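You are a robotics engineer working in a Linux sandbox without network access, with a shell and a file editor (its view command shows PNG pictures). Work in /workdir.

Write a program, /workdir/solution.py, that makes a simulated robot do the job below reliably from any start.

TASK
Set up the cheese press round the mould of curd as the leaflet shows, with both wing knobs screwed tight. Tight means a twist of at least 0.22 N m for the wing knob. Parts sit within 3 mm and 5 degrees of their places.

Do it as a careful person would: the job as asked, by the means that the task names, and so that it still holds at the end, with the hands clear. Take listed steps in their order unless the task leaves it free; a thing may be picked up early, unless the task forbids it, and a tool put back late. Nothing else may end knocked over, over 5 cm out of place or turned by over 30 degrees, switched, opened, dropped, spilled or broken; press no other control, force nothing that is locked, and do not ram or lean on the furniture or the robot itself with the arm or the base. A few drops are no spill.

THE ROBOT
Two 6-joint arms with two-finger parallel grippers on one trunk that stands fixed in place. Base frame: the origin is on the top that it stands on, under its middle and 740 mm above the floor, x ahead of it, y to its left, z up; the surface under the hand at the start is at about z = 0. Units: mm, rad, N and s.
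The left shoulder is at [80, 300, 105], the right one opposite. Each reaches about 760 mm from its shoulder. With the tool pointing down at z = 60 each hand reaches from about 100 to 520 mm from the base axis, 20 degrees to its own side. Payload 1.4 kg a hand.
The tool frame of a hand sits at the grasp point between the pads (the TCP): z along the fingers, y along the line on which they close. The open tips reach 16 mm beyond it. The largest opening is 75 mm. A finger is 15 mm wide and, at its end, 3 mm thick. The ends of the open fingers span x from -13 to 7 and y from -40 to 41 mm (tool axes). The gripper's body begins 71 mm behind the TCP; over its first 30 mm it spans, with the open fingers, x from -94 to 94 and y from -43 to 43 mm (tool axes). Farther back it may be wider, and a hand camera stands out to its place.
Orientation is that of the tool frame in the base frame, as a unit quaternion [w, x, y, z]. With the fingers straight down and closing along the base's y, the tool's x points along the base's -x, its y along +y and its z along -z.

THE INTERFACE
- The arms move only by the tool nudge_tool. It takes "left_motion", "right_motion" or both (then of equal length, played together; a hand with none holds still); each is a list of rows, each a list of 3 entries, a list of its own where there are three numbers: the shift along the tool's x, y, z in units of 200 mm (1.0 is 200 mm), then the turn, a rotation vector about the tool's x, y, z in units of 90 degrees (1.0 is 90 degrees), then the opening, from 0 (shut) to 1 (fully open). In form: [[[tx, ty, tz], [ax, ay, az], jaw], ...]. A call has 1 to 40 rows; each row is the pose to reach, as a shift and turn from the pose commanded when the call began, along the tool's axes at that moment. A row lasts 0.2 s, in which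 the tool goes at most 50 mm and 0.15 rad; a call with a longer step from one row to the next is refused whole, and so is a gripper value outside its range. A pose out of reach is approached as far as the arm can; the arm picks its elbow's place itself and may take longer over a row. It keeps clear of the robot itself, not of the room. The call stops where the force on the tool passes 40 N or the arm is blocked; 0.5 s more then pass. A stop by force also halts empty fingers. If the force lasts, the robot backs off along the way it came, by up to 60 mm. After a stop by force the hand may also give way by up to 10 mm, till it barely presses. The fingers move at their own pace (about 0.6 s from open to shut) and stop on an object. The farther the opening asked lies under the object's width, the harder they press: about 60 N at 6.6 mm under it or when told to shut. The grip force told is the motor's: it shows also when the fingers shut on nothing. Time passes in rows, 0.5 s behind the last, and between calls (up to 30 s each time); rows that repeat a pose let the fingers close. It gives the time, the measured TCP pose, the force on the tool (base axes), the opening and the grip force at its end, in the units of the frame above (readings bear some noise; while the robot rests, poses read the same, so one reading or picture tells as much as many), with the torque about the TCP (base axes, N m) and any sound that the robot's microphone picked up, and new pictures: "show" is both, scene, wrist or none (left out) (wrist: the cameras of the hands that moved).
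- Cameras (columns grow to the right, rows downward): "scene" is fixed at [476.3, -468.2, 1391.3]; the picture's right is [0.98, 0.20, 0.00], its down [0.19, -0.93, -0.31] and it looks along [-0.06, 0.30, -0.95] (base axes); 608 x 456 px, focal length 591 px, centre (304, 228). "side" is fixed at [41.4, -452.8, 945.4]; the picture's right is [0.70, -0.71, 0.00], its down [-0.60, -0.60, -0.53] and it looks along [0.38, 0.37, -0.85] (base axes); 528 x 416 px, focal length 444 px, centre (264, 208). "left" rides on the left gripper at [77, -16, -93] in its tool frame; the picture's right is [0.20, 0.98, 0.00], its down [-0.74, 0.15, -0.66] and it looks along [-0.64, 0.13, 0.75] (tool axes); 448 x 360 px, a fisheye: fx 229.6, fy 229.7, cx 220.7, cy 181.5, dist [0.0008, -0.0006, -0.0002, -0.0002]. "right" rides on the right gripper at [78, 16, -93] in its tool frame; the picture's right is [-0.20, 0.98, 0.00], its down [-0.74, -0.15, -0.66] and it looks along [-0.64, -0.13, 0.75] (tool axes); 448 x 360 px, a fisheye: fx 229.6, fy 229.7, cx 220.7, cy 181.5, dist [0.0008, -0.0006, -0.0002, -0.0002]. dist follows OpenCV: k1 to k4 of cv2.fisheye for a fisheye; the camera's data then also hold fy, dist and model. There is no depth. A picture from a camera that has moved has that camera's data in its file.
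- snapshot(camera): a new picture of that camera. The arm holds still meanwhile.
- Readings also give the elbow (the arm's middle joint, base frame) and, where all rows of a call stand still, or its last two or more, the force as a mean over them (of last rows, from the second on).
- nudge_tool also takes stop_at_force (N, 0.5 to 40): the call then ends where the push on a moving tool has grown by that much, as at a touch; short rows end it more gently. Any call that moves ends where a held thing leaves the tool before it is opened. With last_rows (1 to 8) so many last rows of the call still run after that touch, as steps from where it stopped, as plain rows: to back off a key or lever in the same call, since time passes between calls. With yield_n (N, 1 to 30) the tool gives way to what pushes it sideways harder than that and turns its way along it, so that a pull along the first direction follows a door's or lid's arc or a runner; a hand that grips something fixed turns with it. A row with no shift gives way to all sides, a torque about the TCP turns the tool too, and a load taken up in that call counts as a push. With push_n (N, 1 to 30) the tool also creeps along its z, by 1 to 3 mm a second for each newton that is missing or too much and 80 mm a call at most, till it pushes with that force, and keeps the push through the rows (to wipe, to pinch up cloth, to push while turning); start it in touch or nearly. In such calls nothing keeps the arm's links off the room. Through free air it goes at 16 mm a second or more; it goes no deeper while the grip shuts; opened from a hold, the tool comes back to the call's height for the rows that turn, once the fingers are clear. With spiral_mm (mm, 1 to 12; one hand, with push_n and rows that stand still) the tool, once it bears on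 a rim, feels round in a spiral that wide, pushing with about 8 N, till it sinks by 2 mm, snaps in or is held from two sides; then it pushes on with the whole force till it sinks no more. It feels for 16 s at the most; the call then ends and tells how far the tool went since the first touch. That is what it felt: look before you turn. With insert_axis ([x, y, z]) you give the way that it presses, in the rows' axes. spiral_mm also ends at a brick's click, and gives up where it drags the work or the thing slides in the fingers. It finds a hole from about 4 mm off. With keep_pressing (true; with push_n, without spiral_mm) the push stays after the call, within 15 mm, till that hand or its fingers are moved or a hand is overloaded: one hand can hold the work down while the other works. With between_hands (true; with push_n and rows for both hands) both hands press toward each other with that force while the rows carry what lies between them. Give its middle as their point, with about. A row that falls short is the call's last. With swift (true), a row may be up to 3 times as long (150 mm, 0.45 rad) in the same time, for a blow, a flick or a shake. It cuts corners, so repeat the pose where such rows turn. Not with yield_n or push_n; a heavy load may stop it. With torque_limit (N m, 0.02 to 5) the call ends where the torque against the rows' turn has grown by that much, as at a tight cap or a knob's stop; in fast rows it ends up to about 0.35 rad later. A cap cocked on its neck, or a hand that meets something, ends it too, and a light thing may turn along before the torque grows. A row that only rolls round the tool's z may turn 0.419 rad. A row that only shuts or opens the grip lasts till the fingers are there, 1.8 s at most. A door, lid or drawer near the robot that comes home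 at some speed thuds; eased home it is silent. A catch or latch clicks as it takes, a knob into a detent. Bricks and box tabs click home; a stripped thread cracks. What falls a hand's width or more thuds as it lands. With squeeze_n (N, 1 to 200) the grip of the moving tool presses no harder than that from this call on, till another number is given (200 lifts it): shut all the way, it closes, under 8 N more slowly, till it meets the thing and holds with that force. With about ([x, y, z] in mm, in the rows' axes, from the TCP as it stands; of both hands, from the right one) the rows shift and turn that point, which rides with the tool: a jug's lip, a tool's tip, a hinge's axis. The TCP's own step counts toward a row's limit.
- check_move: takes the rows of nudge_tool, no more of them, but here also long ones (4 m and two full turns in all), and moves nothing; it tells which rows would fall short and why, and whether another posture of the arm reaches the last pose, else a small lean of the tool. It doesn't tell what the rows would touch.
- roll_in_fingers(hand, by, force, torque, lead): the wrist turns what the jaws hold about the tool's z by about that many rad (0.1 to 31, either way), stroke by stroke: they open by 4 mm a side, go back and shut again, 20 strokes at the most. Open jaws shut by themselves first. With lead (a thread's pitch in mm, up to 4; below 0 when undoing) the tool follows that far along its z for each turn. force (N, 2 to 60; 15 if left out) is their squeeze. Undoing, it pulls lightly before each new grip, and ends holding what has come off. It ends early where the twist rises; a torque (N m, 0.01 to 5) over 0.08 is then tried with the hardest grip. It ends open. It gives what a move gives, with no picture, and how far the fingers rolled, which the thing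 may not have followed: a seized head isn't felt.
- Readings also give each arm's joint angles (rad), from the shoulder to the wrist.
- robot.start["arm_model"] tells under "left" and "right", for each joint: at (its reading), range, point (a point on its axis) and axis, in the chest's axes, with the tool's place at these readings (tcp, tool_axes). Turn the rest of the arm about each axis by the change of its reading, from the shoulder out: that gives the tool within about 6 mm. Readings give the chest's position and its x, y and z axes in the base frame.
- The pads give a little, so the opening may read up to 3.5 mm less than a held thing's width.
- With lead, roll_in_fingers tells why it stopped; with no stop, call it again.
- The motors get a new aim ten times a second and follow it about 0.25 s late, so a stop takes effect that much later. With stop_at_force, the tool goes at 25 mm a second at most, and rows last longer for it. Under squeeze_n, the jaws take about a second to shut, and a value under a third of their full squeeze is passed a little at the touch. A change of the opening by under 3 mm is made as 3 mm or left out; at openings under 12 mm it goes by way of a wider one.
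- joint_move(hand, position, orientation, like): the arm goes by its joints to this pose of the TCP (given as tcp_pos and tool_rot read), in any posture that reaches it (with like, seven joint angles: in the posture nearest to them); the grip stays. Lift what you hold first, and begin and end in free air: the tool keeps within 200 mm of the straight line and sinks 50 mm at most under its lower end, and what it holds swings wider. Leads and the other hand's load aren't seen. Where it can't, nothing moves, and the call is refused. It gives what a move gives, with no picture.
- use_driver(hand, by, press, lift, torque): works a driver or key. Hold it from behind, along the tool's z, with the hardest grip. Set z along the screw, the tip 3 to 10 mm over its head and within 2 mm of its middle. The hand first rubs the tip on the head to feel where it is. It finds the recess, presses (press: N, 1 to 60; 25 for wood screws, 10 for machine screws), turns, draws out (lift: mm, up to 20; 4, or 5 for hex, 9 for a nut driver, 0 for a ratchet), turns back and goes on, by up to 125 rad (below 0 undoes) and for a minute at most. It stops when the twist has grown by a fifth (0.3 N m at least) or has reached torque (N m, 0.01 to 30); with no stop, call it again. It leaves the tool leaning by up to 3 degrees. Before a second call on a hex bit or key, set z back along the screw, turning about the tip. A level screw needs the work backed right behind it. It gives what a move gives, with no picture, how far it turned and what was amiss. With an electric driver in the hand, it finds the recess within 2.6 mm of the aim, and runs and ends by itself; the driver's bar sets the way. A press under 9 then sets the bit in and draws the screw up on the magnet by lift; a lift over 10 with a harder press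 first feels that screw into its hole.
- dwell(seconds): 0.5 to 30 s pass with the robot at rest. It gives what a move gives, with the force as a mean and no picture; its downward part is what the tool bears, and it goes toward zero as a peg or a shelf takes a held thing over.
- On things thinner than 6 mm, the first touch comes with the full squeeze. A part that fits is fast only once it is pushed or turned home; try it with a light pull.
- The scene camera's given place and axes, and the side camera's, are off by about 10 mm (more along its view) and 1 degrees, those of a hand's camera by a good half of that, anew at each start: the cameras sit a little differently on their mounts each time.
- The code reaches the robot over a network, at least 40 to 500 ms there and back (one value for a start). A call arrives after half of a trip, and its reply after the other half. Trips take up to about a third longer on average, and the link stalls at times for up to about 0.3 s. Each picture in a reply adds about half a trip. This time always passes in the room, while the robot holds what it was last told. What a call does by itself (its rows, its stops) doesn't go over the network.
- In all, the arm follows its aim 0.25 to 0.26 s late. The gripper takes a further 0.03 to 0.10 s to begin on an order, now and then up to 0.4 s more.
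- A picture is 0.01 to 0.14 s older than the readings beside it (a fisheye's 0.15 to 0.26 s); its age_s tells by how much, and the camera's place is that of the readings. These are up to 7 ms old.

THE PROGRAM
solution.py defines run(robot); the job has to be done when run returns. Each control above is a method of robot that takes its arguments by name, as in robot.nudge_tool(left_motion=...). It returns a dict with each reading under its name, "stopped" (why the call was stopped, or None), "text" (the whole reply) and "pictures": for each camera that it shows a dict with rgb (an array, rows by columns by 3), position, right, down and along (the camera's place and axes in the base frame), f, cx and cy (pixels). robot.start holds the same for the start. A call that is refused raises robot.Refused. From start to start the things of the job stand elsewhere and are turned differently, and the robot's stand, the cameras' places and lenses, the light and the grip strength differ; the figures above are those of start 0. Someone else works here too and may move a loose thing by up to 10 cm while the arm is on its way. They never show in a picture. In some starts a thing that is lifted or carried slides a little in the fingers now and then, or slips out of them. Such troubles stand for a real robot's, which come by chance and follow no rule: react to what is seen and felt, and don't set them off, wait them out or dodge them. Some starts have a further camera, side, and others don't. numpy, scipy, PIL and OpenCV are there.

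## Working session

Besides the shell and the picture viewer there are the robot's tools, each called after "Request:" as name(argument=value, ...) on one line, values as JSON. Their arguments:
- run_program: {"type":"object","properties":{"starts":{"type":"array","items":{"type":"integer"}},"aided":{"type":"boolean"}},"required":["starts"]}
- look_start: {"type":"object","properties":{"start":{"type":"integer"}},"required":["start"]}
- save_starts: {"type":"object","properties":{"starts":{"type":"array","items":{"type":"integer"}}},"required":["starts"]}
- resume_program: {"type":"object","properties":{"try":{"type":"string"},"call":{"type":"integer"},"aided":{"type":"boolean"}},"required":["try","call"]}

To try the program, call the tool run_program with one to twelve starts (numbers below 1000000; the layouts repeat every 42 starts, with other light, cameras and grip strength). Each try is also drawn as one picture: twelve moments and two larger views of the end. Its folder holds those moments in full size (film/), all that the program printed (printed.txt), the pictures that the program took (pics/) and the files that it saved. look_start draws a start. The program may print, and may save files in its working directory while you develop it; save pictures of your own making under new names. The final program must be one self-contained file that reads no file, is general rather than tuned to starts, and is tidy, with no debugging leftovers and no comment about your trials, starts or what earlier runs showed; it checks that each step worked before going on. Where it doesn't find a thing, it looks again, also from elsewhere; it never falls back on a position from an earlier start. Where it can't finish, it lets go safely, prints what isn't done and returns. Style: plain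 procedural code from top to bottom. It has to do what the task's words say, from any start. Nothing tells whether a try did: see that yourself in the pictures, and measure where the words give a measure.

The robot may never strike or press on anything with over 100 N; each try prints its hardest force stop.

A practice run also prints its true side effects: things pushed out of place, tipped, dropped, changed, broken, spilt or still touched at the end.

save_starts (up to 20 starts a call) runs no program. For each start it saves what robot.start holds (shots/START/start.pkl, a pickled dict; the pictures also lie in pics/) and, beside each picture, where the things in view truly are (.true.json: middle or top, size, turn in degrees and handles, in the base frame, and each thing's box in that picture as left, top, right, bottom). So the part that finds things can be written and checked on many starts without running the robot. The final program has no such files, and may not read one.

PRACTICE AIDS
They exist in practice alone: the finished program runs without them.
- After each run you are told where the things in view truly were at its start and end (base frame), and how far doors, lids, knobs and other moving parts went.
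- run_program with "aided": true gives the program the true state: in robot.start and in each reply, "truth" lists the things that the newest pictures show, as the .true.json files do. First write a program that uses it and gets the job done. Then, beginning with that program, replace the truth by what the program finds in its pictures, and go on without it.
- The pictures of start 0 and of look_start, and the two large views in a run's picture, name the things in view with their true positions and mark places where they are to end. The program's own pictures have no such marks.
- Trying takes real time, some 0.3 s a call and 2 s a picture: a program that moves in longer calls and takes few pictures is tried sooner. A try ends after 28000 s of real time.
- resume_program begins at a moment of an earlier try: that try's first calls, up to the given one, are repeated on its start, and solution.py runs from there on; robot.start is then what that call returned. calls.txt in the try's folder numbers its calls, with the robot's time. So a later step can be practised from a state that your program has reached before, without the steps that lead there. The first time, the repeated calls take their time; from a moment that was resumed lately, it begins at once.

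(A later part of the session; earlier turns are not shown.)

```bash
cd /workdir && cat src/j_steps.py
```

```text
# ---------------------------------------------------------------- taking a part

def level_off(name, eye):
    """Takes a part that is seen to lie nearly flat on the top or on its stand to lie exactly so."""
    T, kind = world(name), kind_of(name)
    if angle_between(T[:3, 2], UP) < 2.5 * DEG:
        T[:3, :3] = turn_onto(T[:3, 2], UP) @ T[:3, :3]
    elif kind.endswith("bar") or kind == "washer":
        return
    misses = np.array(LEVELS.get(kind, (0,))) - apply(T, MODELS[kind].corners)[:, 2].min()
    miss, ray = misses[np.abs(misses).argmin()], middle_of(name) - eye
    if abs(miss) < 3.5 or misses.min() > 0:
        rest_at(name, shift(*ray * miss / min(ray[2], -0.5 * norm(ray))) @ T, 1.5)
        may_lean(name)


def grip_part(name, plan):
    """Brings the open fingers round a part, guided by the hand's camera, and shuts them on it."""
    hand, grip, arm = plan.hand, plan.grasp, arms[plan.hand]
    if not np.isfinite(plan.cost):
        raise Setback(f"there is no way to take the {name}")
    park(OTHER[hand])
    kind, parent = kind_of(name), frames[name].parent
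    rest_at(name, world(name) @ plan.symmetry, 3, parent, 2.5 if kind in LEVELS else 0.3, (2 if parent else 0.2) * DEG)
    may_lean(name)
    expected = world(name)

    def tool(back):
        return unrolled(kind, world(name)) @ grip.T @ shift(0, 0, -back)

    standoffs = np.array([shift(0, 0, up) @ tool(back) for back, up in ((85, 25), (80, 0), (60, 0))])
    qs = joints_for(hand, standoffs)
    good = joint_room(qs) > 0.05
    good[good] = clearance(hand, qs[good], hand_balls(hand, 75)) > 15
    travel(hand, standoffs[np.r_[good[:-1], True].argmax()], max(opening_for(grip.width), 50))
    sight(hand, name)
    if way_length(expected, world(name)) > 40:
        raise Setback(f"the {name} has moved")
    level_off(name, world(hand + " camera")[:3, 3])
    glide(hand, tool(28), 20, jaws=opening_for(grip.width) / 75)
    sight(hand, name)
    glide(hand, tool(12), 8)
    settle(hand, tool(12), 1.5, tries=2)
    glide(hand, tool(0), 6)
    settle(hand, tool(0), 1.0, tries=2)
    if grip.press:
        glide(hand, shift(0, 0, -grip.press) @ tool(0), 1.5, learn=False)
    set_jaws(hand, 0)
    if arm.gap > grip.width + 3:
        set_jaws(hand, opening_for(grip.width))
        glide(hand, shift(0, 0, 2.5) @ world(hand), 2)
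        set_jaws(hand, 0)
    note("closed", name, round(arm.gap, 1), (inv(grip.T) @ inv(world(name)) @ world(hand))[:3, 3])  #D
    if abs(arm.gap - grip.width + 1) > 4:
        let_go(hand, opening_for(grip.width))
        shaken(name, 6)
        raise Setback(f"the fingers didn't close on the {name}")
    grasped = inv(world(name)) @ world(hand)
    across, play = grip.T[:3, 1], 4 * DEG * (kind == "knob" or 0.1 < abs(grip.T[2, 1]) < 0.9)
    if not play:
        grasped[:3, :3] = turn_onto(grasped[:3, 1], across) @ grasped[:3, :3]
    grasped[:3, 3] -= across * (across @ (grasped[:3, 3] - grip.T[:3, 3]))
    put(name, world(hand) @ inv(grasped), (0.8, 0.8, play, play), hand, kind)
    slid(name, 1.5)
    arm.held, arm.weight, arm.held_gap, arm.width = name, WEIGHT[kind], arm.gap, grip.width


def holds(hand):
    arm = arms[hand]
    return arm.gap > max(0.95 * arm.held_gap - 2.5, 0.5)


def check_hold(hand):
    if not holds(hand):
        raise Setback(f"the {arms[hand].held} has slipped out")


def lift(hand, height):
    glide(hand, shift(0, 0, height) @ world(hand), 8)
    check_hold(hand)


def let_go(hand, opening, parent=None):
    """Opens the fingers and draws them back."""
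    arm, name = arms[hand], arms[hand].held
    if name:
        rest_at(name, world(name), 1.5, parent, 1.5, 1 * DEG)
        arm.held = None
        drive(hand, [arm.q], learn=False)
    set_jaws(hand, opening)
    glide(hand, stand_off(hand, world(hand), [(45, 0), (32, 0), (28, 10), (15, 20), (0, 22), (12, 0)]), 14)


# ---------------------------------------------------------------- putting a part in its seat

STACK = ["dish", "mould", "follower", "block"]
PLAY_OF_MOULD = dict(follower=1.0, block=2.5)


def seat_pose(seat, way, height=None):
    """The part's pose over its seat, upright and turned the given way, with its foot at that height."""
    guide = world(seat.guide)
    place = apply(guide, np.array([seat.x, 0, seat.guide_z]))
    return pose(rz(heading(guide[:3, 0])), (*place[:2], seat.height() if height is None else height)) @ way


def make_seat(kind, guide, guide_z, support, support_z, x=0.0, drops=(0,)):
    """A seat: the part goes in at the height `guide_z` of its guide and comes to rest at `support_z` on its support."""
    ways, costs = turns(2 if kind in ("dish", "wooden_bar", "metal_bar") else 24), 0.0
    if kind == "dish":
        outward = -(world(guide) @ ways)[:, 0, 1]
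        costs = np.where(outward > 0.5, np.inf, 0)
    leans = dict(washer=(0, 6, 12, 17), spring=(0, 3)).get(kind, (0,))
    return Record(guide=guide, guide_z=guide_z, x=x, drops=drops,
                  ways=np.array([way @ pose(ry(-lean * DEG)) for lean in leans for way in ways]),
                  way_costs=np.concatenate([costs + np.full(len(ways), 0.12 * lean) for lean in leans]),
                  entry=lambda: world(guide)[2, 3] + guide_z, height=lambda: world(support)[2, 3] + support_z)


def second_eye(hand, mouths, poses):
    """Brings the other hand's camera to see the mouths of a seat from the side. Returns the cameras to go by."""
    targets = [mouth + [x, y, 6] for mouth in mouths for x, y in ((-16, 0), (16, 0), (0, -16), (0, 16))]
    across = mouths.mean(0) - world(hand + " camera")[:3, 3]
    return [OTHER[hand], hand] if go_and_see(OTHER[hand], targets, 200, 0.5, across, poses) else [hand]


def plumb(name, tool, height, rock=0.0):
    """The tool's pose that has the held part upright, or rocked a little, at that height and right under where it is."""
    ideal, now = tool(height) @ frames[name].T, world(name)
    turn = rz(rotvec(now[:3, :3] @ ideal[:3, :3].T)[2])
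    return pose(turn @ ideal[:3, :3] @ ry(rock), (*now[:2, 3], height)) @ inv(frames[name].T)


def off_guide(name, seat):
    """How far sideways a part's holes are from the guides that should run through them."""
    holes = holes_of(frames[name].kind)
    return norm((apply(world(name), holes)[:, None] - apply(seat_pose(seat, np.eye(4)), holes))[..., :2]).min(1).max()


def runs_free(hand, name, seat, tool, lowest, cameras):
    """Whether a part that seems to have entered slides on, and is then seen on its guide rather than beside it."""
    aim = max(seat.entry() - 22, lowest)
    glide(hand, plumb(name, tool, aim), 4, learn=False)
    slid(name, 2.0)
    for camera in cameras:
        look(camera, name, seat.guide)
    ends = apply(world(name), holes_of(frames[name].kind))[:, 2]
    note("runs free", ends - seat.entry(), round(aim - seat.entry()), round(off_guide(name, seat), 1))  #D
    return ends.max() < max(aim + 5, seat.entry() - 14) and off_guide(name, seat) < 5


def lower_into(hand, name, seat, enter):
    """Brings the held part over its seat, lines it up by sight, and lowers it into the mouth. Returns the tool's pose for
    each height of the part, the height over the seat at which the part is to be let go, and the cameras that watch it."""
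    arm, kind, cameras = arms[hand], frames[name].kind, [hand]

    def tool(height):
        return seat_pose(seat, seat.ways[way], height) @ inv(frames[name].T)

    def holes():
        return apply(frames[name].T, holes_of(kind))

    see_held(hand, 1.0)
    for _ in range(3):
        held_as = frames[name].T
        cost, way, drop = (v[0] for v in place_costs(hand, name, seat, inv(held_as)[None], [arm.width], 2))
        note("place", name, "cost", round(cost, 2), "drop", drop)  #D
        if not np.isfinite(cost):
            raise Setback(f"the {name} can't be put in as it is held")
        travel(hand, tool(seat.entry() + 20))
        check_hold(hand)
        see_held(hand, 2.0)
        if way_length(held_as, frames[name].T) < 30:
            break
    for attempt in range(4):
        if attempt == (kind in STACK):
            cameras = second_eye(hand, apply(tool(seat.entry()), holes()), [tool(seat.entry()), tool(seat.height() + drop)])
        glide(hand, tool(seat.entry() + 10), 8)
        for _ in range(4):
            if kind.endswith("bar"):
                see_from_above(name)
            seen = [look(camera, name, seat.guide).get(seat.guide, SEEN) for camera in cameras]
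            if max(seen) < 0.6 * SEEN:
                raise Setback("the press isn't where it was")
            off = settle(hand, tool(seat.entry() + 6), 2.5, holes(), tries=0)
            settle(hand, tool(seat.entry() + 6), 0.6, holes())
            note("lined up", len(cameras), round(off, 1), (apply(world(hand), holes()) - apply(tool(seat.entry()), holes())).round(1).tolist())  #D
            dev_rel(name)  #D
            if off < 2.5:
                break
        check_hold(hand)
        if enter(hand, name, tool, holes(), seat):
            if kind in (*STACK, "knob") or runs_free(hand, name, seat, tool, seat.height() + drop + 2, cameras):
                return tool, drop, cameras
        glide(hand, tool(seat.entry() + 12), 6)
        check_hold(hand)
        shaken("base", 1.5)
        lose_posture(hand)
        see_held(hand, 2.0)
    raise Setback(f"the {name} doesn't go in")


def circling(radius):
    """A path, in complex numbers, that spirals out from zero, goes round and comes back."""
    steps = np.arange(20)
    return radius * np.minimum(1, np.minimum(steps + 1, 19 - steps) / 4) * np.exp(1j * steps * np.pi / 4)


def feel_in(hand, name, tool, holes, seat, radii=(2.0, 3.5, 5.0, 6.5)):
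    """Lowers the part on to the mouth of its seat and, if it stays there, rubs it round till it sinks in."""
    arm, entry = arms[hand], seat.entry()
    depth = np.clip(entry - seat.height(), 6, 8)

    def sunk():
        note("sunk", (apply(world(hand), holes) - apply(tool(entry), holes)).round(1).tolist(), link.reply[hand + "_contact_force"])  #D
        return (apply(tool(entry), holes) - apply(world(hand), holes))[:, 2]

    glide(hand, tool(entry + 2), 3)
    settle(hand, tool(entry + 2), 0.6, holes, tries=2)
    glide(hand, tool(entry - depth), 2.5, learn=False)
    depths = first = sunk()
    for radius in (*radii, None):
        if depths.min() > 0.55 * depth or (depths - first).min() > 4.5:
            return True
        sway, press = circling(radius or 0), give(hand, arm.q, -1.5 * UP, holes[depths.argmin()])
        if np.ptp(depths) > 4.5:
            pivot = apply(world(hand), holes[depths.argmax()])
            level = shift(*(pivot - apply(tool(entry - 3), holes[depths.argmax()]))[:2], 0) @ tool(entry - 3)
            path = [about(pivot, 0.6 * off.imag / ROD_X) @ level for off in sway]
        else:
            path = [shift(off.real, off.imag, 0) @ tool(entry - 3) for off in sway]
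        if radius:
            drive(hand, joints_for(hand, np.array(path)), press, learn=False)
            depths = sunk()
    return False


def slide_down(hand, name, tool, goal):
    """Lowers a part along its guide, giving way sideways. Where it sticks, it is eased up and rocked on down."""
    stuck = 0
    while world(name)[2, 3] > goal + 4:
        height = world(name)[2, 3]
        aim = max(goal, height - 14)
        glide(hand, plumb(name, tool, aim), 5, learn=False)
        note("down", round(world(name)[2, 3] - aim, 1), "lean", round(angle_between(world(name)[:3, 2], (tool(0) @ frames[name].T)[:3, 2]) / DEG, 1), link.reply[hand + "_contact_force"])  #D
        if world(name)[2, 3] > max(aim + 0.55 * (height - aim), goal + 4):
            stuck += 1
            if stuck > 4:
                return False
            see_held(hand, 1.5)
            height = world(name)[2, 3] + 3
            glide(hand, plumb(name, tool, height), 3, learn=False)
            rocking = [plumb(name, tool, max(goal, height - 1.3 * k), 2 * DEG * np.sin(k * np.pi / 2)) for k in range(1, 13)]
            drive(hand, joints_for(hand, np.array(rocking)), learn=False)
    return True


def off_middle(name):
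    """How far, and which way, a part of the stack stands off the press's middle."""
    return world("base")[:2, :2] @ apply(inv(world("base")) @ world(name), HEIGHT[name] / 2 * UP)[:2]


def stack_under(name):
    return STACK[:STACK.index(name)] if name in STACK else []


def true_up(hand, name, seat, tool, height, cameras):
    """Where its seat leaves a part some play, brings it by sight to the press's middle, upright and rightly turned. If the
    mould under it stands off the middle, the part first goes beyond by that play, to draw the mould along."""
    marks = np.array(dict(dish=[(-60, 0, 0), (60, 0, 0)], pin=[(0, 0, 0), (0, 0, 76)]).get(name, [(0, 0, 0)]), float)
    for attempt in range(5):
        slid(name, 0.7)
        for part in stack_under(name):
            shaken(part, 0.8)
        for camera in cameras:
            look(camera, name, seat.guide)
            if name == "dish":
                aim_spout(link.view, 12)
        inward = (apply(world("base"), height * UP) - seat_pose(seat, np.eye(4))[:3, 3])[:2] * (name in STACK)
        if name in PLAY_OF_MOULD and attempt < 3 and norm(off_middle("mould")) > 1.7:
            inward -= unit(off_middle("mould")) * PLAY_OF_MOULD[name]
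        goal = shift(*inward, 0) @ tool(height)
        note("true up", (apply(world(name), marks) - apply(goal @ frames[name].T, marks)).round(1).tolist(), [off_middle(part).round(1).tolist() for part in stack_under(name)])  #D
        if settle(hand, goal, 0.9, apply(frames[name].T, marks), tries=0) < 0.9:
            break
        settle(hand, goal, 0.5, apply(frames[name].T, marks))


def see_seated(cameras, name, seat):
    """Looks how a part has come to rest: in its seat, caught on the way down, or with one end beside its rod. Returns
    how well it is seen."""
    bar, seen = name.endswith("bar"), []
    for camera in cameras[::-1]:
        ideal = seat_pose(seat, np.eye(4))
        yaw = heading((inv(ideal) @ world(name))[:3, 0])
        ideal = ideal @ pose(rz(yaw - bar * wrap(yaw, np.pi)))
        caught = [ideal @ pose(ry(lean * DEG), up * UP) for up in np.arange(0, seat.entry() - seat.height() + 5, 4) for lean in (0, -3, 3, -6, 6)[:1 + 4 * bar]]
        beside = [about(foot, angle * DEG) @ ideal for foot in rod_feet(world("base")) for angle in (-6, 6) if bar]
        seen.append(look(camera, name, guesses=np.array([world(name), *caught, *beside]))[name])
    note("placed", name, "seen", np.array(seen), (inv(world("base")) @ world(name))[:3, 3], "high", round(world(name)[2, 3] - seat.height(), 1), "lean", round(angle_between(world(name)[:3, 2], UP) / DEG, 1))  #D
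    return max(seen)


def take_as_seated(name, seat, mm=1.5):
    yaw = heading((world(name) @ inv(seat_pose(seat, np.eye(4))))[:3, 0])
    rest_at(name, seat_pose(seat, pose(rz(yaw))), mm, "base", 1.5, (3 if name == "pin" else 1) * DEG)


def set_home(hand, name, seat, tool, drop, cameras):
    """Slides the held part from the mouth of its seat on down, lets it go, and tells whether it is then seen there."""
    arm = arms[hand]
    if slide_down(hand, name, tool, seat.height() + drop + 2):
        if seat.guide_z < ROD_TOP:
            true_up(hand, name, seat, tool, seat.height() + drop + 2, cameras)
        arm.weight *= 0.5
        glide(hand, plumb(name, tool, seat.height() + drop - 2 * (drop == 0)), 2, learn=False)
    note("seated", (world(hand) - tool(seat.height()))[:3, 3], link.reply[hand + "_contact_force"])  #D
    let_go(hand, opening_for(arm.width) - 6, "base")
    take_as_seated(name, seat)
    for part in ["base", *stack_under(name)]:
        shaken(part, 0.9)
    return see_seated(cameras, name, seat) > 1.3 * SEEN


def on_guide(name, seat):
    """Whether a part is in the mouth of its seat, or lower down in it."""
    if frames[name].kind is None:
        return False
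    over = world(name)[2, 3] - seat.height()
    return off_guide(name, seat) < 7 and -12 < over < max(seat.entry() - seat.height() - 2, 3.5) and world(name)[2, 2] > 0.96


def misfit(name, seat):
    """How far a part is from its place, as a share of what is good enough to leave. The block answers for the whole stack."""
    T, ideal = world(name), seat_pose(seat, np.eye(4))
    if seat.guide_z < ROD_TOP:
        offs = [(apply(T, HEIGHT[kind_of(name)] / 2 * UP) - ideal[:3, 3])[:2]] + [off_middle(part) for part in STACK[1:] if name == "block"]
        sideways = norm(offs).max() / 2.3
    else:
        sideways = off_guide(name, seat) / 4.5
    turn = abs(wrap(heading(T[:3, 0]) - heading(ideal[:3, 0]), np.pi)) * (name == "dish")
    note("misfit", round(sideways, 2), round(T[2, 3] - ideal[2, 3], 1), round(angle_between(T[:3, 2], UP) / DEG, 1), round(turn / DEG, 1))  #D
    return max(sideways, (T[2, 3] - ideal[2, 3]) / 2.8, angle_between(T[:3, 2], UP) / (3.2 * DEG), turn / (2.6 * DEG))


def see_from_side(name, seat, least=SEEN):
    """Looks at a part in the press once more, square to the last line of sight. A washer may lie anywhere along the bar."""
    hand = go_to_see([middle_of(name) + HEIGHT[kind_of(name)] / 2 * UP], 170, 0.6, middle_of(name) - world(link.view.camera)[:3, 3])
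    shaken(name, 0.5)
    seen = see_seated([hand] if hand else link.cameras, name, seat)
    if seen < 0.45 and kind_of(name) == "washer" and hand:
        strays = [shift(x - seat.x, y, 0) for x in range(-80, 81, 5) for y in range(-10, 11, 5) if x * np.sign(seat.x) > -70]
        seen = look(hand, name, guesses=np.array([world(name), *(seat_pose(seat, np.eye(4)) @ strays)]))[name]
    if seen < least:
        forget(name)
        raise Setback(f"the {name} isn't seen in its seat")


def adjust(name, seat):
    """Grips a part that sits badly, eases it up and sets it home again."""
    plan = plan_grasp(name)
    hand = plan.hand
    grip_part(name, plan)
    lift(hand, 3)
    turn = heading(world(name)[:3, 0]) - heading(world(seat.guide)[:3, 0])
    way = pose(rz(turn if kind_of(name) in ROUND else turn - wrap(turn, np.pi)))

    def tool(height):
        return seat_pose(seat, way, height) @ inv(frames[name].T)

    drop = min(seat.drops, key=lambda drop: strain(hand, tool(seat.height() + drop)[None, None], np.array([plan.grasp.width]), -6, [name], bold=1)[0] + 0.05 * drop)
    cameras = second_eye(hand, seat_pose(seat, way, seat.entry())[None, :3, 3], [world(hand)]) if name == "pin" else [hand]
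    return set_home(hand, name, seat, tool, drop, cameras)


def make_sure(name, seat, seen):
    """Checks that a part sits well, looking again where in doubt, and corrects it if it doesn't."""
    for attempt in range(6):
        if name == "dish":
            see_spout()
        elif not seen or misfit(name, seat) > (0.6 if name == "pin" else 1):
            see_from_side(name, seat)
        if misfit(name, seat) < (1 + 0.08 * attempt if attempt < 5 else 1.8):
            return rest_at(name, pose(rz(heading(world(name)[:3, 0])), (*world(name)[:2, 3], seat.height())), 0.6, "base")
        if attempt == 5 or not on_guide(name, seat):
            break
        seen = adjust(name, seat)
    raise Setback(f"the {name} doesn't sit well")


# ---------------------------------------------------------------- fetching a part, and setting it aside

def set_down(hand, name, where, drop=0):
    def tool(up):
        return shift(0, 0, drop + up) @ where @ inv(frames[name].T)

    park(OTHER[hand])
    see_held(hand, 0.5)
    travel(hand, tool(30))
    check_hold(hand)
    see_held(hand, 1.5)
    glide(hand, tool(6), 8)
    settle(hand, tool(5), 1.5, tries=1)
    glide(hand, tool(-1), 3, learn=False)
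    let_go(hand, opening_for(arms[hand].width))
    rest_at(name, where, 4)


def put_aside(hand):
    """Sets the held part down at the handiest free spot."""
    name = arms[hand].held
    for drop, batch in itertools.product((0, 4, 8, 14, 22), stopovers(name)):
        places = np.concatenate([where @ SYMMETRY[kind_of(name)] for where in batch])
        at = shift(0, 0, drop) @ places @ inv(frames[name].T)
        costs = strain(hand, np.stack([at, at @ shift(0, 0, -22), shift(0, 0, 30) @ at], 1), np.full(len(at), arms[hand].width), 0, [name], bold=1)
        if costs.min() < 12:
            return set_down(hand, name, places[costs.argmin()], drop)
    raise Setback(f"there is no room to set the {name} down")


def shove(name, plan):
    """Pushes a part out into the open with the shut fingers, and finds it again."""
    hand, expected = plan.hand, middle_of(name)
    park(OTHER[hand])
    set_jaws(hand, 0)
    travel(hand, shift(0, 0, 40) @ plan.tool)
    sight(hand, name)
    start = shift(*(middle_of(name) - expected)[:2], 0) @ plan.tool
    for up in (18, 0):
        glide(hand, shift(0, 0, up) @ start, 6)
        settle(hand, shift(0, 0, up) @ start, 1.5, tries=2)
    glide(hand, shift(*60 * plan.way) @ start, 6, learn=False)
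    glide(hand, shift(*55 * plan.way + 40 * UP) @ start, 8)
    rest_at(name, shift(*48 * plan.way) @ world(name), 10)
    travel(hand, PARKED[hand])
    set_jaws(hand, 75)
    forget(name)
    find([name])
    if name not in things():
        raise Setback(f"the {name} isn't found")


def fetch(name, seat):
    """Takes a part with a grasp that suits its seat, if need be after setting it down elsewhere; returns the hand."""
    if name == "dish":
        see_spout()
    for attempt in range(6):
        if not frames[name].parent:
            level_off(name, middle_of(name) + UP)
        plan = plan_transfer(name, seat)
        push = plan_shove(name) if plan.pick_cost > (6 if attempt == 0 else 15) else None
        if push and push.cost < 1.5 * plan.pick_cost:
            note("shove", name, push.hand, round(push.cost, 1), round(plan.pick_cost, 1), push.way, push.tool[:3, 2:].T)  #D
            shove(name, push)
            continue
        note("plan", name, plan.hand, "cost", round(plan.cost, 2), "tilt", round(np.degrees(np.arccos(-plan.grasp.T[2, 2]))), plan.grasp.T[:3, 3], None if plan.spot is None else plan.spot[:3, 2:].T)  #D
        grip_part(name, plan)
        lift(plan.hand, lift_for(kind_of(name), world(name)))
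        if plan.spot is None:
            return plan.hand
        set_down(plan.hand, name, plan.spot)
    raise Setback(f"no grasp of the {name} suits its seat")
```

```bash
cd /workdir && cat src/h_look.py
```

```text
# ---------------------------------------------------------------- looking

SEEN = 0.3


def take_view(camera):
    picture = link.robot.snapshot(camera=camera)["pictures"][camera]
    if camera + " camera" not in frames:
        left, _, right = np.linalg.svd(np.array([picture["right"], picture["down"], picture["along"]]).T)
        put(camera + " camera", pose(left @ right, picture["position"]), (12, 20, 1.2 * DEG, 1.2 * DEG))
    view = make_view(camera + " camera", picture)
    view.witness = (camera, link.reply["clock"]) if camera in SIDE else camera
    view.picture = picture  #D
    return view


def doubt(name):
    """The standard error of a thing's own place."""
    block = frames[name].block
    return np.sqrt(belief.cov[block[:3], block[:3]].max())


def shaken(name, mm):
    """Allows for a thing having shifted by about that much on what it stands on."""
    shape = MODELS[frames[name].kind]
    upright = abs(world(name)[2, 2]) > 0.9
    loosen(name, mm, 0.1 * mm, 0.0, 0.0 if frames[name].kind in ROUND and upright else min(mm / shape.radius, 0.2))


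def rest_at(name, T, mm, parent=None, height=0.3, lean=0.2 * DEG):
    """Takes a thing to stand at the pose T, give or take so many mm."""
    put(name, T, (0, height, lean, 0), parent, kind_of(name))
    shaken(name, mm)


def slid(name, mm):
    """Allows for a held thing having slid between the pads, mostly up or down, and swivelled."""
    frame = frames[name]
    swivel = min(mm * 1.2 * DEG, 8 * DEG)
    back = inv(frame.T)
    shifts = back[:3, :3] @ np.column_stack([np.diag([0.3, 0.2, 0.3]), world(frame.parent)[2, :3] * [1, 0, 1]]) * mm
    turn = np.vstack([np.cross(back[:3, 3], back[:3, :3].T).T, back[:3, :3]])
    ways = np.hstack([np.vstack([shifts, np.zeros((3, 4))]), turn * [0.4 * swivel, swivel, 0.4 * swivel]])
    if frame.kind in ROUND:
        ways[5] = 0
    belief.cov[np.ix_(frame.block, frame.block)] += ways @ ways.T


def shown(view, name):
    """Whether enough of a thing is in the view to judge it."""
    shape = MODELS[frames[name].kind]
    size = shape.radius * view.f / norm(middle_of(name) - world(view.camera)[:3, 3])
    return size > 5 and len(outline(view, name).points) > max(12, 1.0 * min(size, 60))


def match_among(view, name, guesses):
    """Fits a thing from the likeliest of several poses, of which the first is favoured, and keeps the best fit."""
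    frame, rated = frames[name], []
    for k, T in enumerate(guesses):
        frame.T = inv(world(frame.parent)) @ T
        edges = outline(view, name, 1.5)
        if len(edges.points) >= 6:
            pixels, normals, _, weights = linearise(edges)
            rated.append((map_scores(view, pixels, normals, weights) + (k == 0), k))
    frame.T = inv(world(frame.parent)) @ guesses[0]
    before, best = remember(), (0.0, remember())
    for _, k in sorted(rated, reverse=True)[:5]:
        frame.T = inv(world(frame.parent)) @ guesses[k]
        best = max(best, (match(view, [name]) + 0.04 * (k == 0), remember()), key=lambda item: item[0])
        restore(before)
    restore(best[1])


def match_together(view, names):
    """Fits a view to these things, leaving out those that don't agree with it, and returns the others."""
    before = remember()
    match(view, names)
    good = [name for name in names if agreement(outline(view, name)) >= SEEN]
    if len(good) < len(names):
        restore(before)
        match(view, good)
    return good


def line_up(view, camera, names):
    """Fits a view to the things in it; if many don't agree, tries again, allowing for a larger error of the camera."""
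    before = remember()
    good = match_together(view, names)
    if len(good) < 0.7 * len(names):
        first = remember()
        restore(before)
        if camera in SIDE:
            lose_posture(camera, 5)
        else:
            loosen(view.camera, 8, 12, 0.8 * DEG, 0.8 * DEG)
        again = match_together(view, names)
        note("  lined up anew", len(good), len(again), "of", len(names))  #D
        if len(again) > max(len(good), 1) or ("base" in again and "base" not in good):
            return again
        restore(first)
    return good


def look(camera, *wanted, guesses=None):
    """Takes a picture and corrects the filter by it. Returns how well each thing that should show agrees with it.
    `guesses` are poses that the first wanted thing may have, the likeliest first."""
    view = link.view = take_view(camera)
    unsure = wanted[0] if guesses is not None else None
    if unsure:
        guesses = inv(world(frames[unsure].parent)) @ guesses
    eye = world(view.camera)[:3, 3]
    for name in things():
        shaken(name, 0.1)
    if camera in SIDE and arms[camera].gap > 30 and not arms[camera].held and doubt(view.camera) > 0.35:
        match(view, fingers(camera), SEEN)
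    held = [arm.held for arm in arms.values() if arm.held]
    if camera in SIDE and arms[camera].held:
        match(view, [arms[camera].held], SEEN)
    around = sorted(things(), key=lambda name: norm(middle_of(name) - eye) - 2 * MODELS[frames[name].kind].radius)
    around = [name for name in around if name != "leaflet" and shown(view, name)]
    around = [name for k, name in enumerate(around) if k < 9 or name in wanted]
    around = [name for name in around if name != unsure]
    known = line_up(view, camera, [name for name in around if doubt(name) < 1.6] or around)
    for name in around:
        if name not in known or doubt(name) > 1:
            match(view, [name], SEEN + 0.05)
    if unsure:
        match_among(view, unsure, world(frames[unsure].parent) @ guesses)
        around.append(unsure)
    for hand in SIDE:
        if hand != camera and norm(world(hand)[:3, 3] - eye) < 420:
            match(view, fingers(hand) + [name for name in held if name == arms[hand].held and kind_of(name) != "knob"], SEEN)
    found = {name: agreement(outline(view, name)) for name in around + [name for name in held if shown(view, name)]}
    trace_view(view, found, wanted)  #D
    return found


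def sight(hand, name):
    """Looks at a thing where it should be; a part that isn't seen well there may be perched askew."""
    seen = look(hand, name).get(name, 0)
    if seen < 0.45 and name != "base" and not frames[name].parent:
        corners, middle = apply(world(name), MODELS[kind_of(name)].corners), middle_of(name)
        leans = [pose(rot(axis * angle * DEG), middle) @ shift(*-middle) for angle in (0, 10, 20, 30) for axis in turns(8 if angle else 1)[:, :3, 0]]
        loosen(name, 2, 1.5, 3 * DEG, 0)
        guesses = [shift(0, 0, corners[:, 2].min() - apply(lean, corners)[:, 2].min()) @ lean for lean in leans]
        seen = look(hand, name, guesses=guesses @ world(name))[name]
    if seen < SEEN:
        raise Setback(f"the {name} isn't where it was")


def see_held(hand, mm):
    """Looks how a part sits in the fingers, where it may have slid by some mm; one that isn't seen well may have swivelled far."""
    name = arms[hand].held
    slid(name, mm)
    if look(hand, name).get(name, 1) < 0.45:
        slid(name, 3)
        swivels = [pose(ry(angle * DEG), (0, 0, 10)) @ shift(0, 0, -10) for angle in sorted(range(-42, 43, 7), key=abs)]
        look(hand, name, guesses=world(hand) @ swivels @ frames[name].T)


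def see_from_above(name):
    """Fits a held bar to the scene camera's picture, which shows best how it has swivelled in the fingers."""
    look("scene")
    slid(name, 1.5)
    if shown(link.view, name):
        match(link.view, [name], 1.5 * SEEN)
    note("from above", round(agreement(outline(link.view, name)), 2), shown(link.view, name))  #D


PARKED = {hand: pose(rz(65 * DEG * side), arm_foot(hand)) @ pose(ry(-20 * DEG) @ DOWN, (230, 0, 240)) for hand, side in SIDE.items()}


def park(hand):
    if way_length(world(hand), PARKED[hand]) > 40:
        travel(hand, PARKED[hand])


def room_beside(hand, qs, other_poses):
    """The clearance of these joint readings, with the other tool where it is and at each of the given poses."""
    other, balls = arms[OTHER[hand]], carried_balls(hand, 75)
    room, now = clearance(hand, qs, balls, limit=60), other.q
    for T in other_poses:
        other.q = joints_for(OTHER[hand], T)
        locate_hand(OTHER[hand])
        room = np.minimum(room, clearance(hand, qs, balls[:1], things(), limit=60))
    other.q = now
    locate_hand(OTHER[hand])
    return room


def viewpoints(hand, points, distance, steepness, across=None, other_poses=()):
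    """Tool poses from which the hand's camera sees the points, the best first: near to the given distance and
    steepness, and if possible square to the direction `across`."""
    random, n, target = np.random.default_rng(2), 4000, np.mean(points, 0)
    bearing = heading(target - arm_foot(hand)) + random.uniform(-1.7, 1.7, n)
    steep, far = np.clip(steepness + random.normal(size=n) * 0.3, 0.1, 1.5), distance * np.exp(random.uniform(-0.1, 0.8, n))
    ray = np.column_stack([np.cos(bearing) * np.cos(steep), np.sin(bearing) * np.cos(steep), -np.sin(steep)])
    angles = np.column_stack([bearing + np.pi / 2, np.pi / 2 + steep, random.normal(size=n) * 0.6, -random.uniform(15, 27, n) * DEG])
    R = Rotation.from_euler("ZXZ", angles[:, :3]).as_matrix() @ Rotation.from_euler("x", angles[:, 3:]).as_matrix()
    T = np.tile(np.eye(4), (n, 1, 1))
    T[:, :3, :3], T[:, :3, 3] = R, target - ray * far[:, None]
    T = T @ inv(frames[hand + " camera"].T)
    qs = joints_for(hand, T)
    cost = 2 * np.log(far / distance) + (steep - steepness) ** 2 + 0.15 * angles[:, 2] ** 2
    if across is not None:
        cost += 2.5 * (np.cos(bearing - heading(across))) ** 2
    order = np.argsort(cost)
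    reachable, best = order[((joint_room(qs) > 0.12) & (T[:, 2, 3] > 70) & (np.abs(T[:, 2, 1]) < 0.85))[order]], []
    for first in range(0, len(reachable), 150):
        batch = reachable[first:first + 150]
        best += list(batch[room_beside(hand, qs[batch], other_poses) > 32][:40])
        if len(best) > 12:
            break
    own = [hand] + fingers(hand)
    for k in best:
        cost[k] += 4 * hidden(target - ray[k] * far[k], np.array(points), own, [OTHER[hand]]).mean()
    return [T[k] for k in sorted(best, key=lambda k: cost[k])]


def go_and_see(hand, points, distance, steepness, across=None, other_poses=()):
    """Takes the hand to where its camera sees the points; tells whether there is such a place."""
    for T in viewpoints(hand, points, distance, steepness, across, other_poses)[:3]:
        try:
            travel(hand, T, 75)
            return True
        except Setback:
            continue
    return False


def go_to_see(points, distance, steepness, across=None):
    """Takes the handier hand to where its camera sees the points and returns it, or None if neither gets there."""
    for hand in sorted(SIDE, key=lambda hand: norm(np.mean(points, 0) - arm_foot(hand))):
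        park(OTHER[hand])
        if go_and_see(hand, points, distance, steepness, across):
            return hand
    return None


# ---------------------------------------------------------------- searching

PATROL = np.array([(x, y, 0.0) for x in (380, 200, 560) for y in (0, 250, -250, 480, -480)])


def find_leaflet(view):
    """Fits the leaflet by itself, as its few long edges could mislead the filter, and keeps the best fit of all views."""
    leaflet = frames["leaflet"]
    fits = [(link.leaflet_fit, world("leaflet"), leaflet.parent)]
    for _, _, T in sightings(view, "leaflet")[:6]:
        rating = try_pose(view, "leaflet", T) * colour_fit(view, "leaflet")[1]
        fits.append((rating, world("leaflet"), None if view.fisheye else view.camera))
    link.leaflet_fit, T, parent = max(fits, key=lambda fit: fit[0])
    put("leaflet", T, (0, 0, 0, 0), parent, "leaflet" if link.leaflet_fit > 0.15 else None)


def find_rest(view):
    """Seeks the bars' rest, which they mostly hide, to either side under the metal bar."""
    bar, fits = world("metal_bar"), []
    for side in (-33, 33):
        put("rest", pose(rz(heading(bar[:3, 0])), (*bar[:2, 3], 0)) @ shift(0, side, 0), (2, 0.3, 0, 1 * DEG), None, "rest")
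        before = remember()
        fits.append((match(view, ["rest"]), world("rest")))
        restore(before)
    fit, T = max(fits, key=lambda item: item[0])
    note("rest", [round(f, 2) for f, _ in fits])  #D
    if fit > 0.45:
        rest_at("rest", T, 3)
    else:
        forget("rest")


def turn_board():
    """The board looks much the same from both ends; the sides on which the pin and the washers stand tell which is which."""
    places = {name: apply(inv(world("board")), middle_of(name)) for name in things() if kind_of(name) in ("pin", "washer")}
    if sum(y if name == "pin" else -y for name, (x, y, _) in places.items() if abs(x) < 90 and abs(y) < 45) < -15:
        block, both = frames["board"].block, np.kron(np.eye(2), rz(np.pi))
        frames["board"].T = frames["board"].T @ pose(rz(np.pi))
        belief.cov[:, block] = belief.cov[:, block] @ both
        belief.cov[block, :] = both.T @ belief.cov[block, :]


def search(camera, names):
    """Checks these things against a new picture, forgets those that it belies, and seeks those that are missing."""
    seen = look(camera, *names)
    for name in set(names) & set(seen):
        colour, in_sight = colour_fit(link.view, name)
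        ray, witnesses = apply(inv(world(link.view.camera)), middle_of(name)), frames[name].witnesses
        fair = in_sight > 0.7 and (camera not in SIDE or (norm(ray) < 400 and angle_between(ray, UP) < 40 * DEG))
        if in_sight > 0.4 and seen[name] * colour > 0.9 * LIKELY.get(kind_of(name), 0.45):
            witnesses.add(link.view.witness)
        elif fair and seen[name] * colour < (0.28 if len(witnesses) < 2 else 0.12):
            note("  forgot", name, round(seen[name], 2), round(colour, 2), round(in_sight, 2))  #D
            forget(name)
    discover(link.view, [name for name in names if name not in things() and name != "leaflet"])
    if "leaflet" in names:
        find_leaflet(link.view)
    if "board" in names and "board" in things():
        turn_board()
    if "metal_bar" in names and "metal_bar" in things() and "rest" not in things() and shown(link.view, "metal_bar"):
        find_rest(link.view)
    note("search", camera, "unsure", [n for n in names if len(frames[n].witnesses) == 1], "missing", [n for n in names if n not in things()]); trace_view(link.view, {}, ())  #D


def find(names):
    """Seeks things with every camera, then from close by, till each has been seen from two places."""
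    for camera in link.cameras + list(SIDE):
        search(camera, names)
    for hand in SIDE:
        park(hand)
    for camera in link.cameras:
        search(camera, names)
    visited = []
    for _ in range(len(names) + len(PATROL) + 3):
        known = things()
        places = [middle_of(name) for name in names if name in known and len(frames[name].witnesses) < 2 and name != "leaflet"]
        places += [middle_of(part) for stand, part in (("rest", "metal_bar"), ("board", "washer 1")) if part in names and part in known and stand not in known]
        if set(names) - set(known) - {"board"}:
            places += list(PATROL)
        places = [place for place in places if all(norm(place - other) > 50 for other in visited)]
        if not places:
            break
        visited.append(places[0])
        hand = go_to_see(places[:1], 250, 1.2)
        if hand:
            search(hand, names)


def find_press():
    """Looks from above whether the press still stands where it did, and follows it if it doesn't."""
    for camera in link.cameras:
        shaken("base", 3)
        if look(camera, "base").get("base", 1) < SEEN:
            loosen("base", 40, 0, 0, 8 * DEG)
            match(link.view, [name for name in things() if "base" in chain(name)], SEEN)


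def aim_spout(view, reach, slant=0.55):
    """Turns the dish by up to so many degrees, till its spout fits a view. Tells whether the view shows that well enough."""
    sides = SPOUT.edges[(SPOUT.edges[:, 1] < -62) & (np.abs(SPOUT.edges[:, 4]) > 0.9)]
    angles = np.arange(-reach, reach, 0.2) * DEG
    T = inv(world(view.camera)) @ world("dish") @ np.array([pose(rz(angle)) for angle in angles])
    pixels = project(view, carry(T, sides))
    normals = (project(view, carry(T, sides[:, :3] + sides[:, 3:6])) - pixels)[..., ::-1] * [1, -1]
    spots = project(view, carry(T, np.array([(x, y, 17.7) for y in (-68, -71, -74, -86) for x in (-6, -2, 2, 6)])))
    colour = cv2.remap(colour_map(view, "dish"), spots.astype(np.float32), None, cv2.INTER_LINEAR) @ np.repeat([1, 1, 1, -2.5], 4) / 12
    values = maximum_filter1d(map_values(view, pixels, normals), 5, axis=0)
    scores = np.sqrt(np.prod([np.maximum(values[:, sides[:, 0] * side > 0].mean(1), 0) for side in (-1, 1)], 0))
    best = (scores * (0.3 + colour)).argmax()
    weights = np.maximum(scores - 0.8 * scores[best], 0) * (np.abs(angles - angles[best]) < 3 * DEG) + 1e-9
    askance = abs(unit(apply(T[best], SPOUT.middle)) @ T[best, :3, 0])
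    view.spout = (scores[best], askance, weights @ angles / weights.sum() / DEG, colour[best]); note("spout", np.array(view.spout))  #D
    if scores[best] < 0.47 or colour[best] < 0.25 or askance > slant:
        return False
    frames["dish"].T = frames["dish"].T @ pose(rz(weights @ angles / weights.sum()))
    return True


def see_spout():
    """Looks down on the dish from close by, to learn which way its spout points; best of all, along the spout."""
    placed = frames["dish"].parent
    for steepness, slant in ((1.4, 0.55), (1.1, 0.55), (1.5, 0.7), (0.9, 0.9)):
        rim = apply(world("dish"), turns(8)[:, :3, 0] * 70 + 20 * UP)
        hand = go_to_see(rim, 260 - 50 * steepness, steepness, world("dish")[:3, 0] if placed else None)
        if hand:
            shaken("dish", 1)
            sight(hand, "dish")
            if (placed and aim_spout(link.view, 20, slant)) or aim_spout(link.view, 180, slant):
                return
    raise Setback("the dish's spout isn't seen")
```

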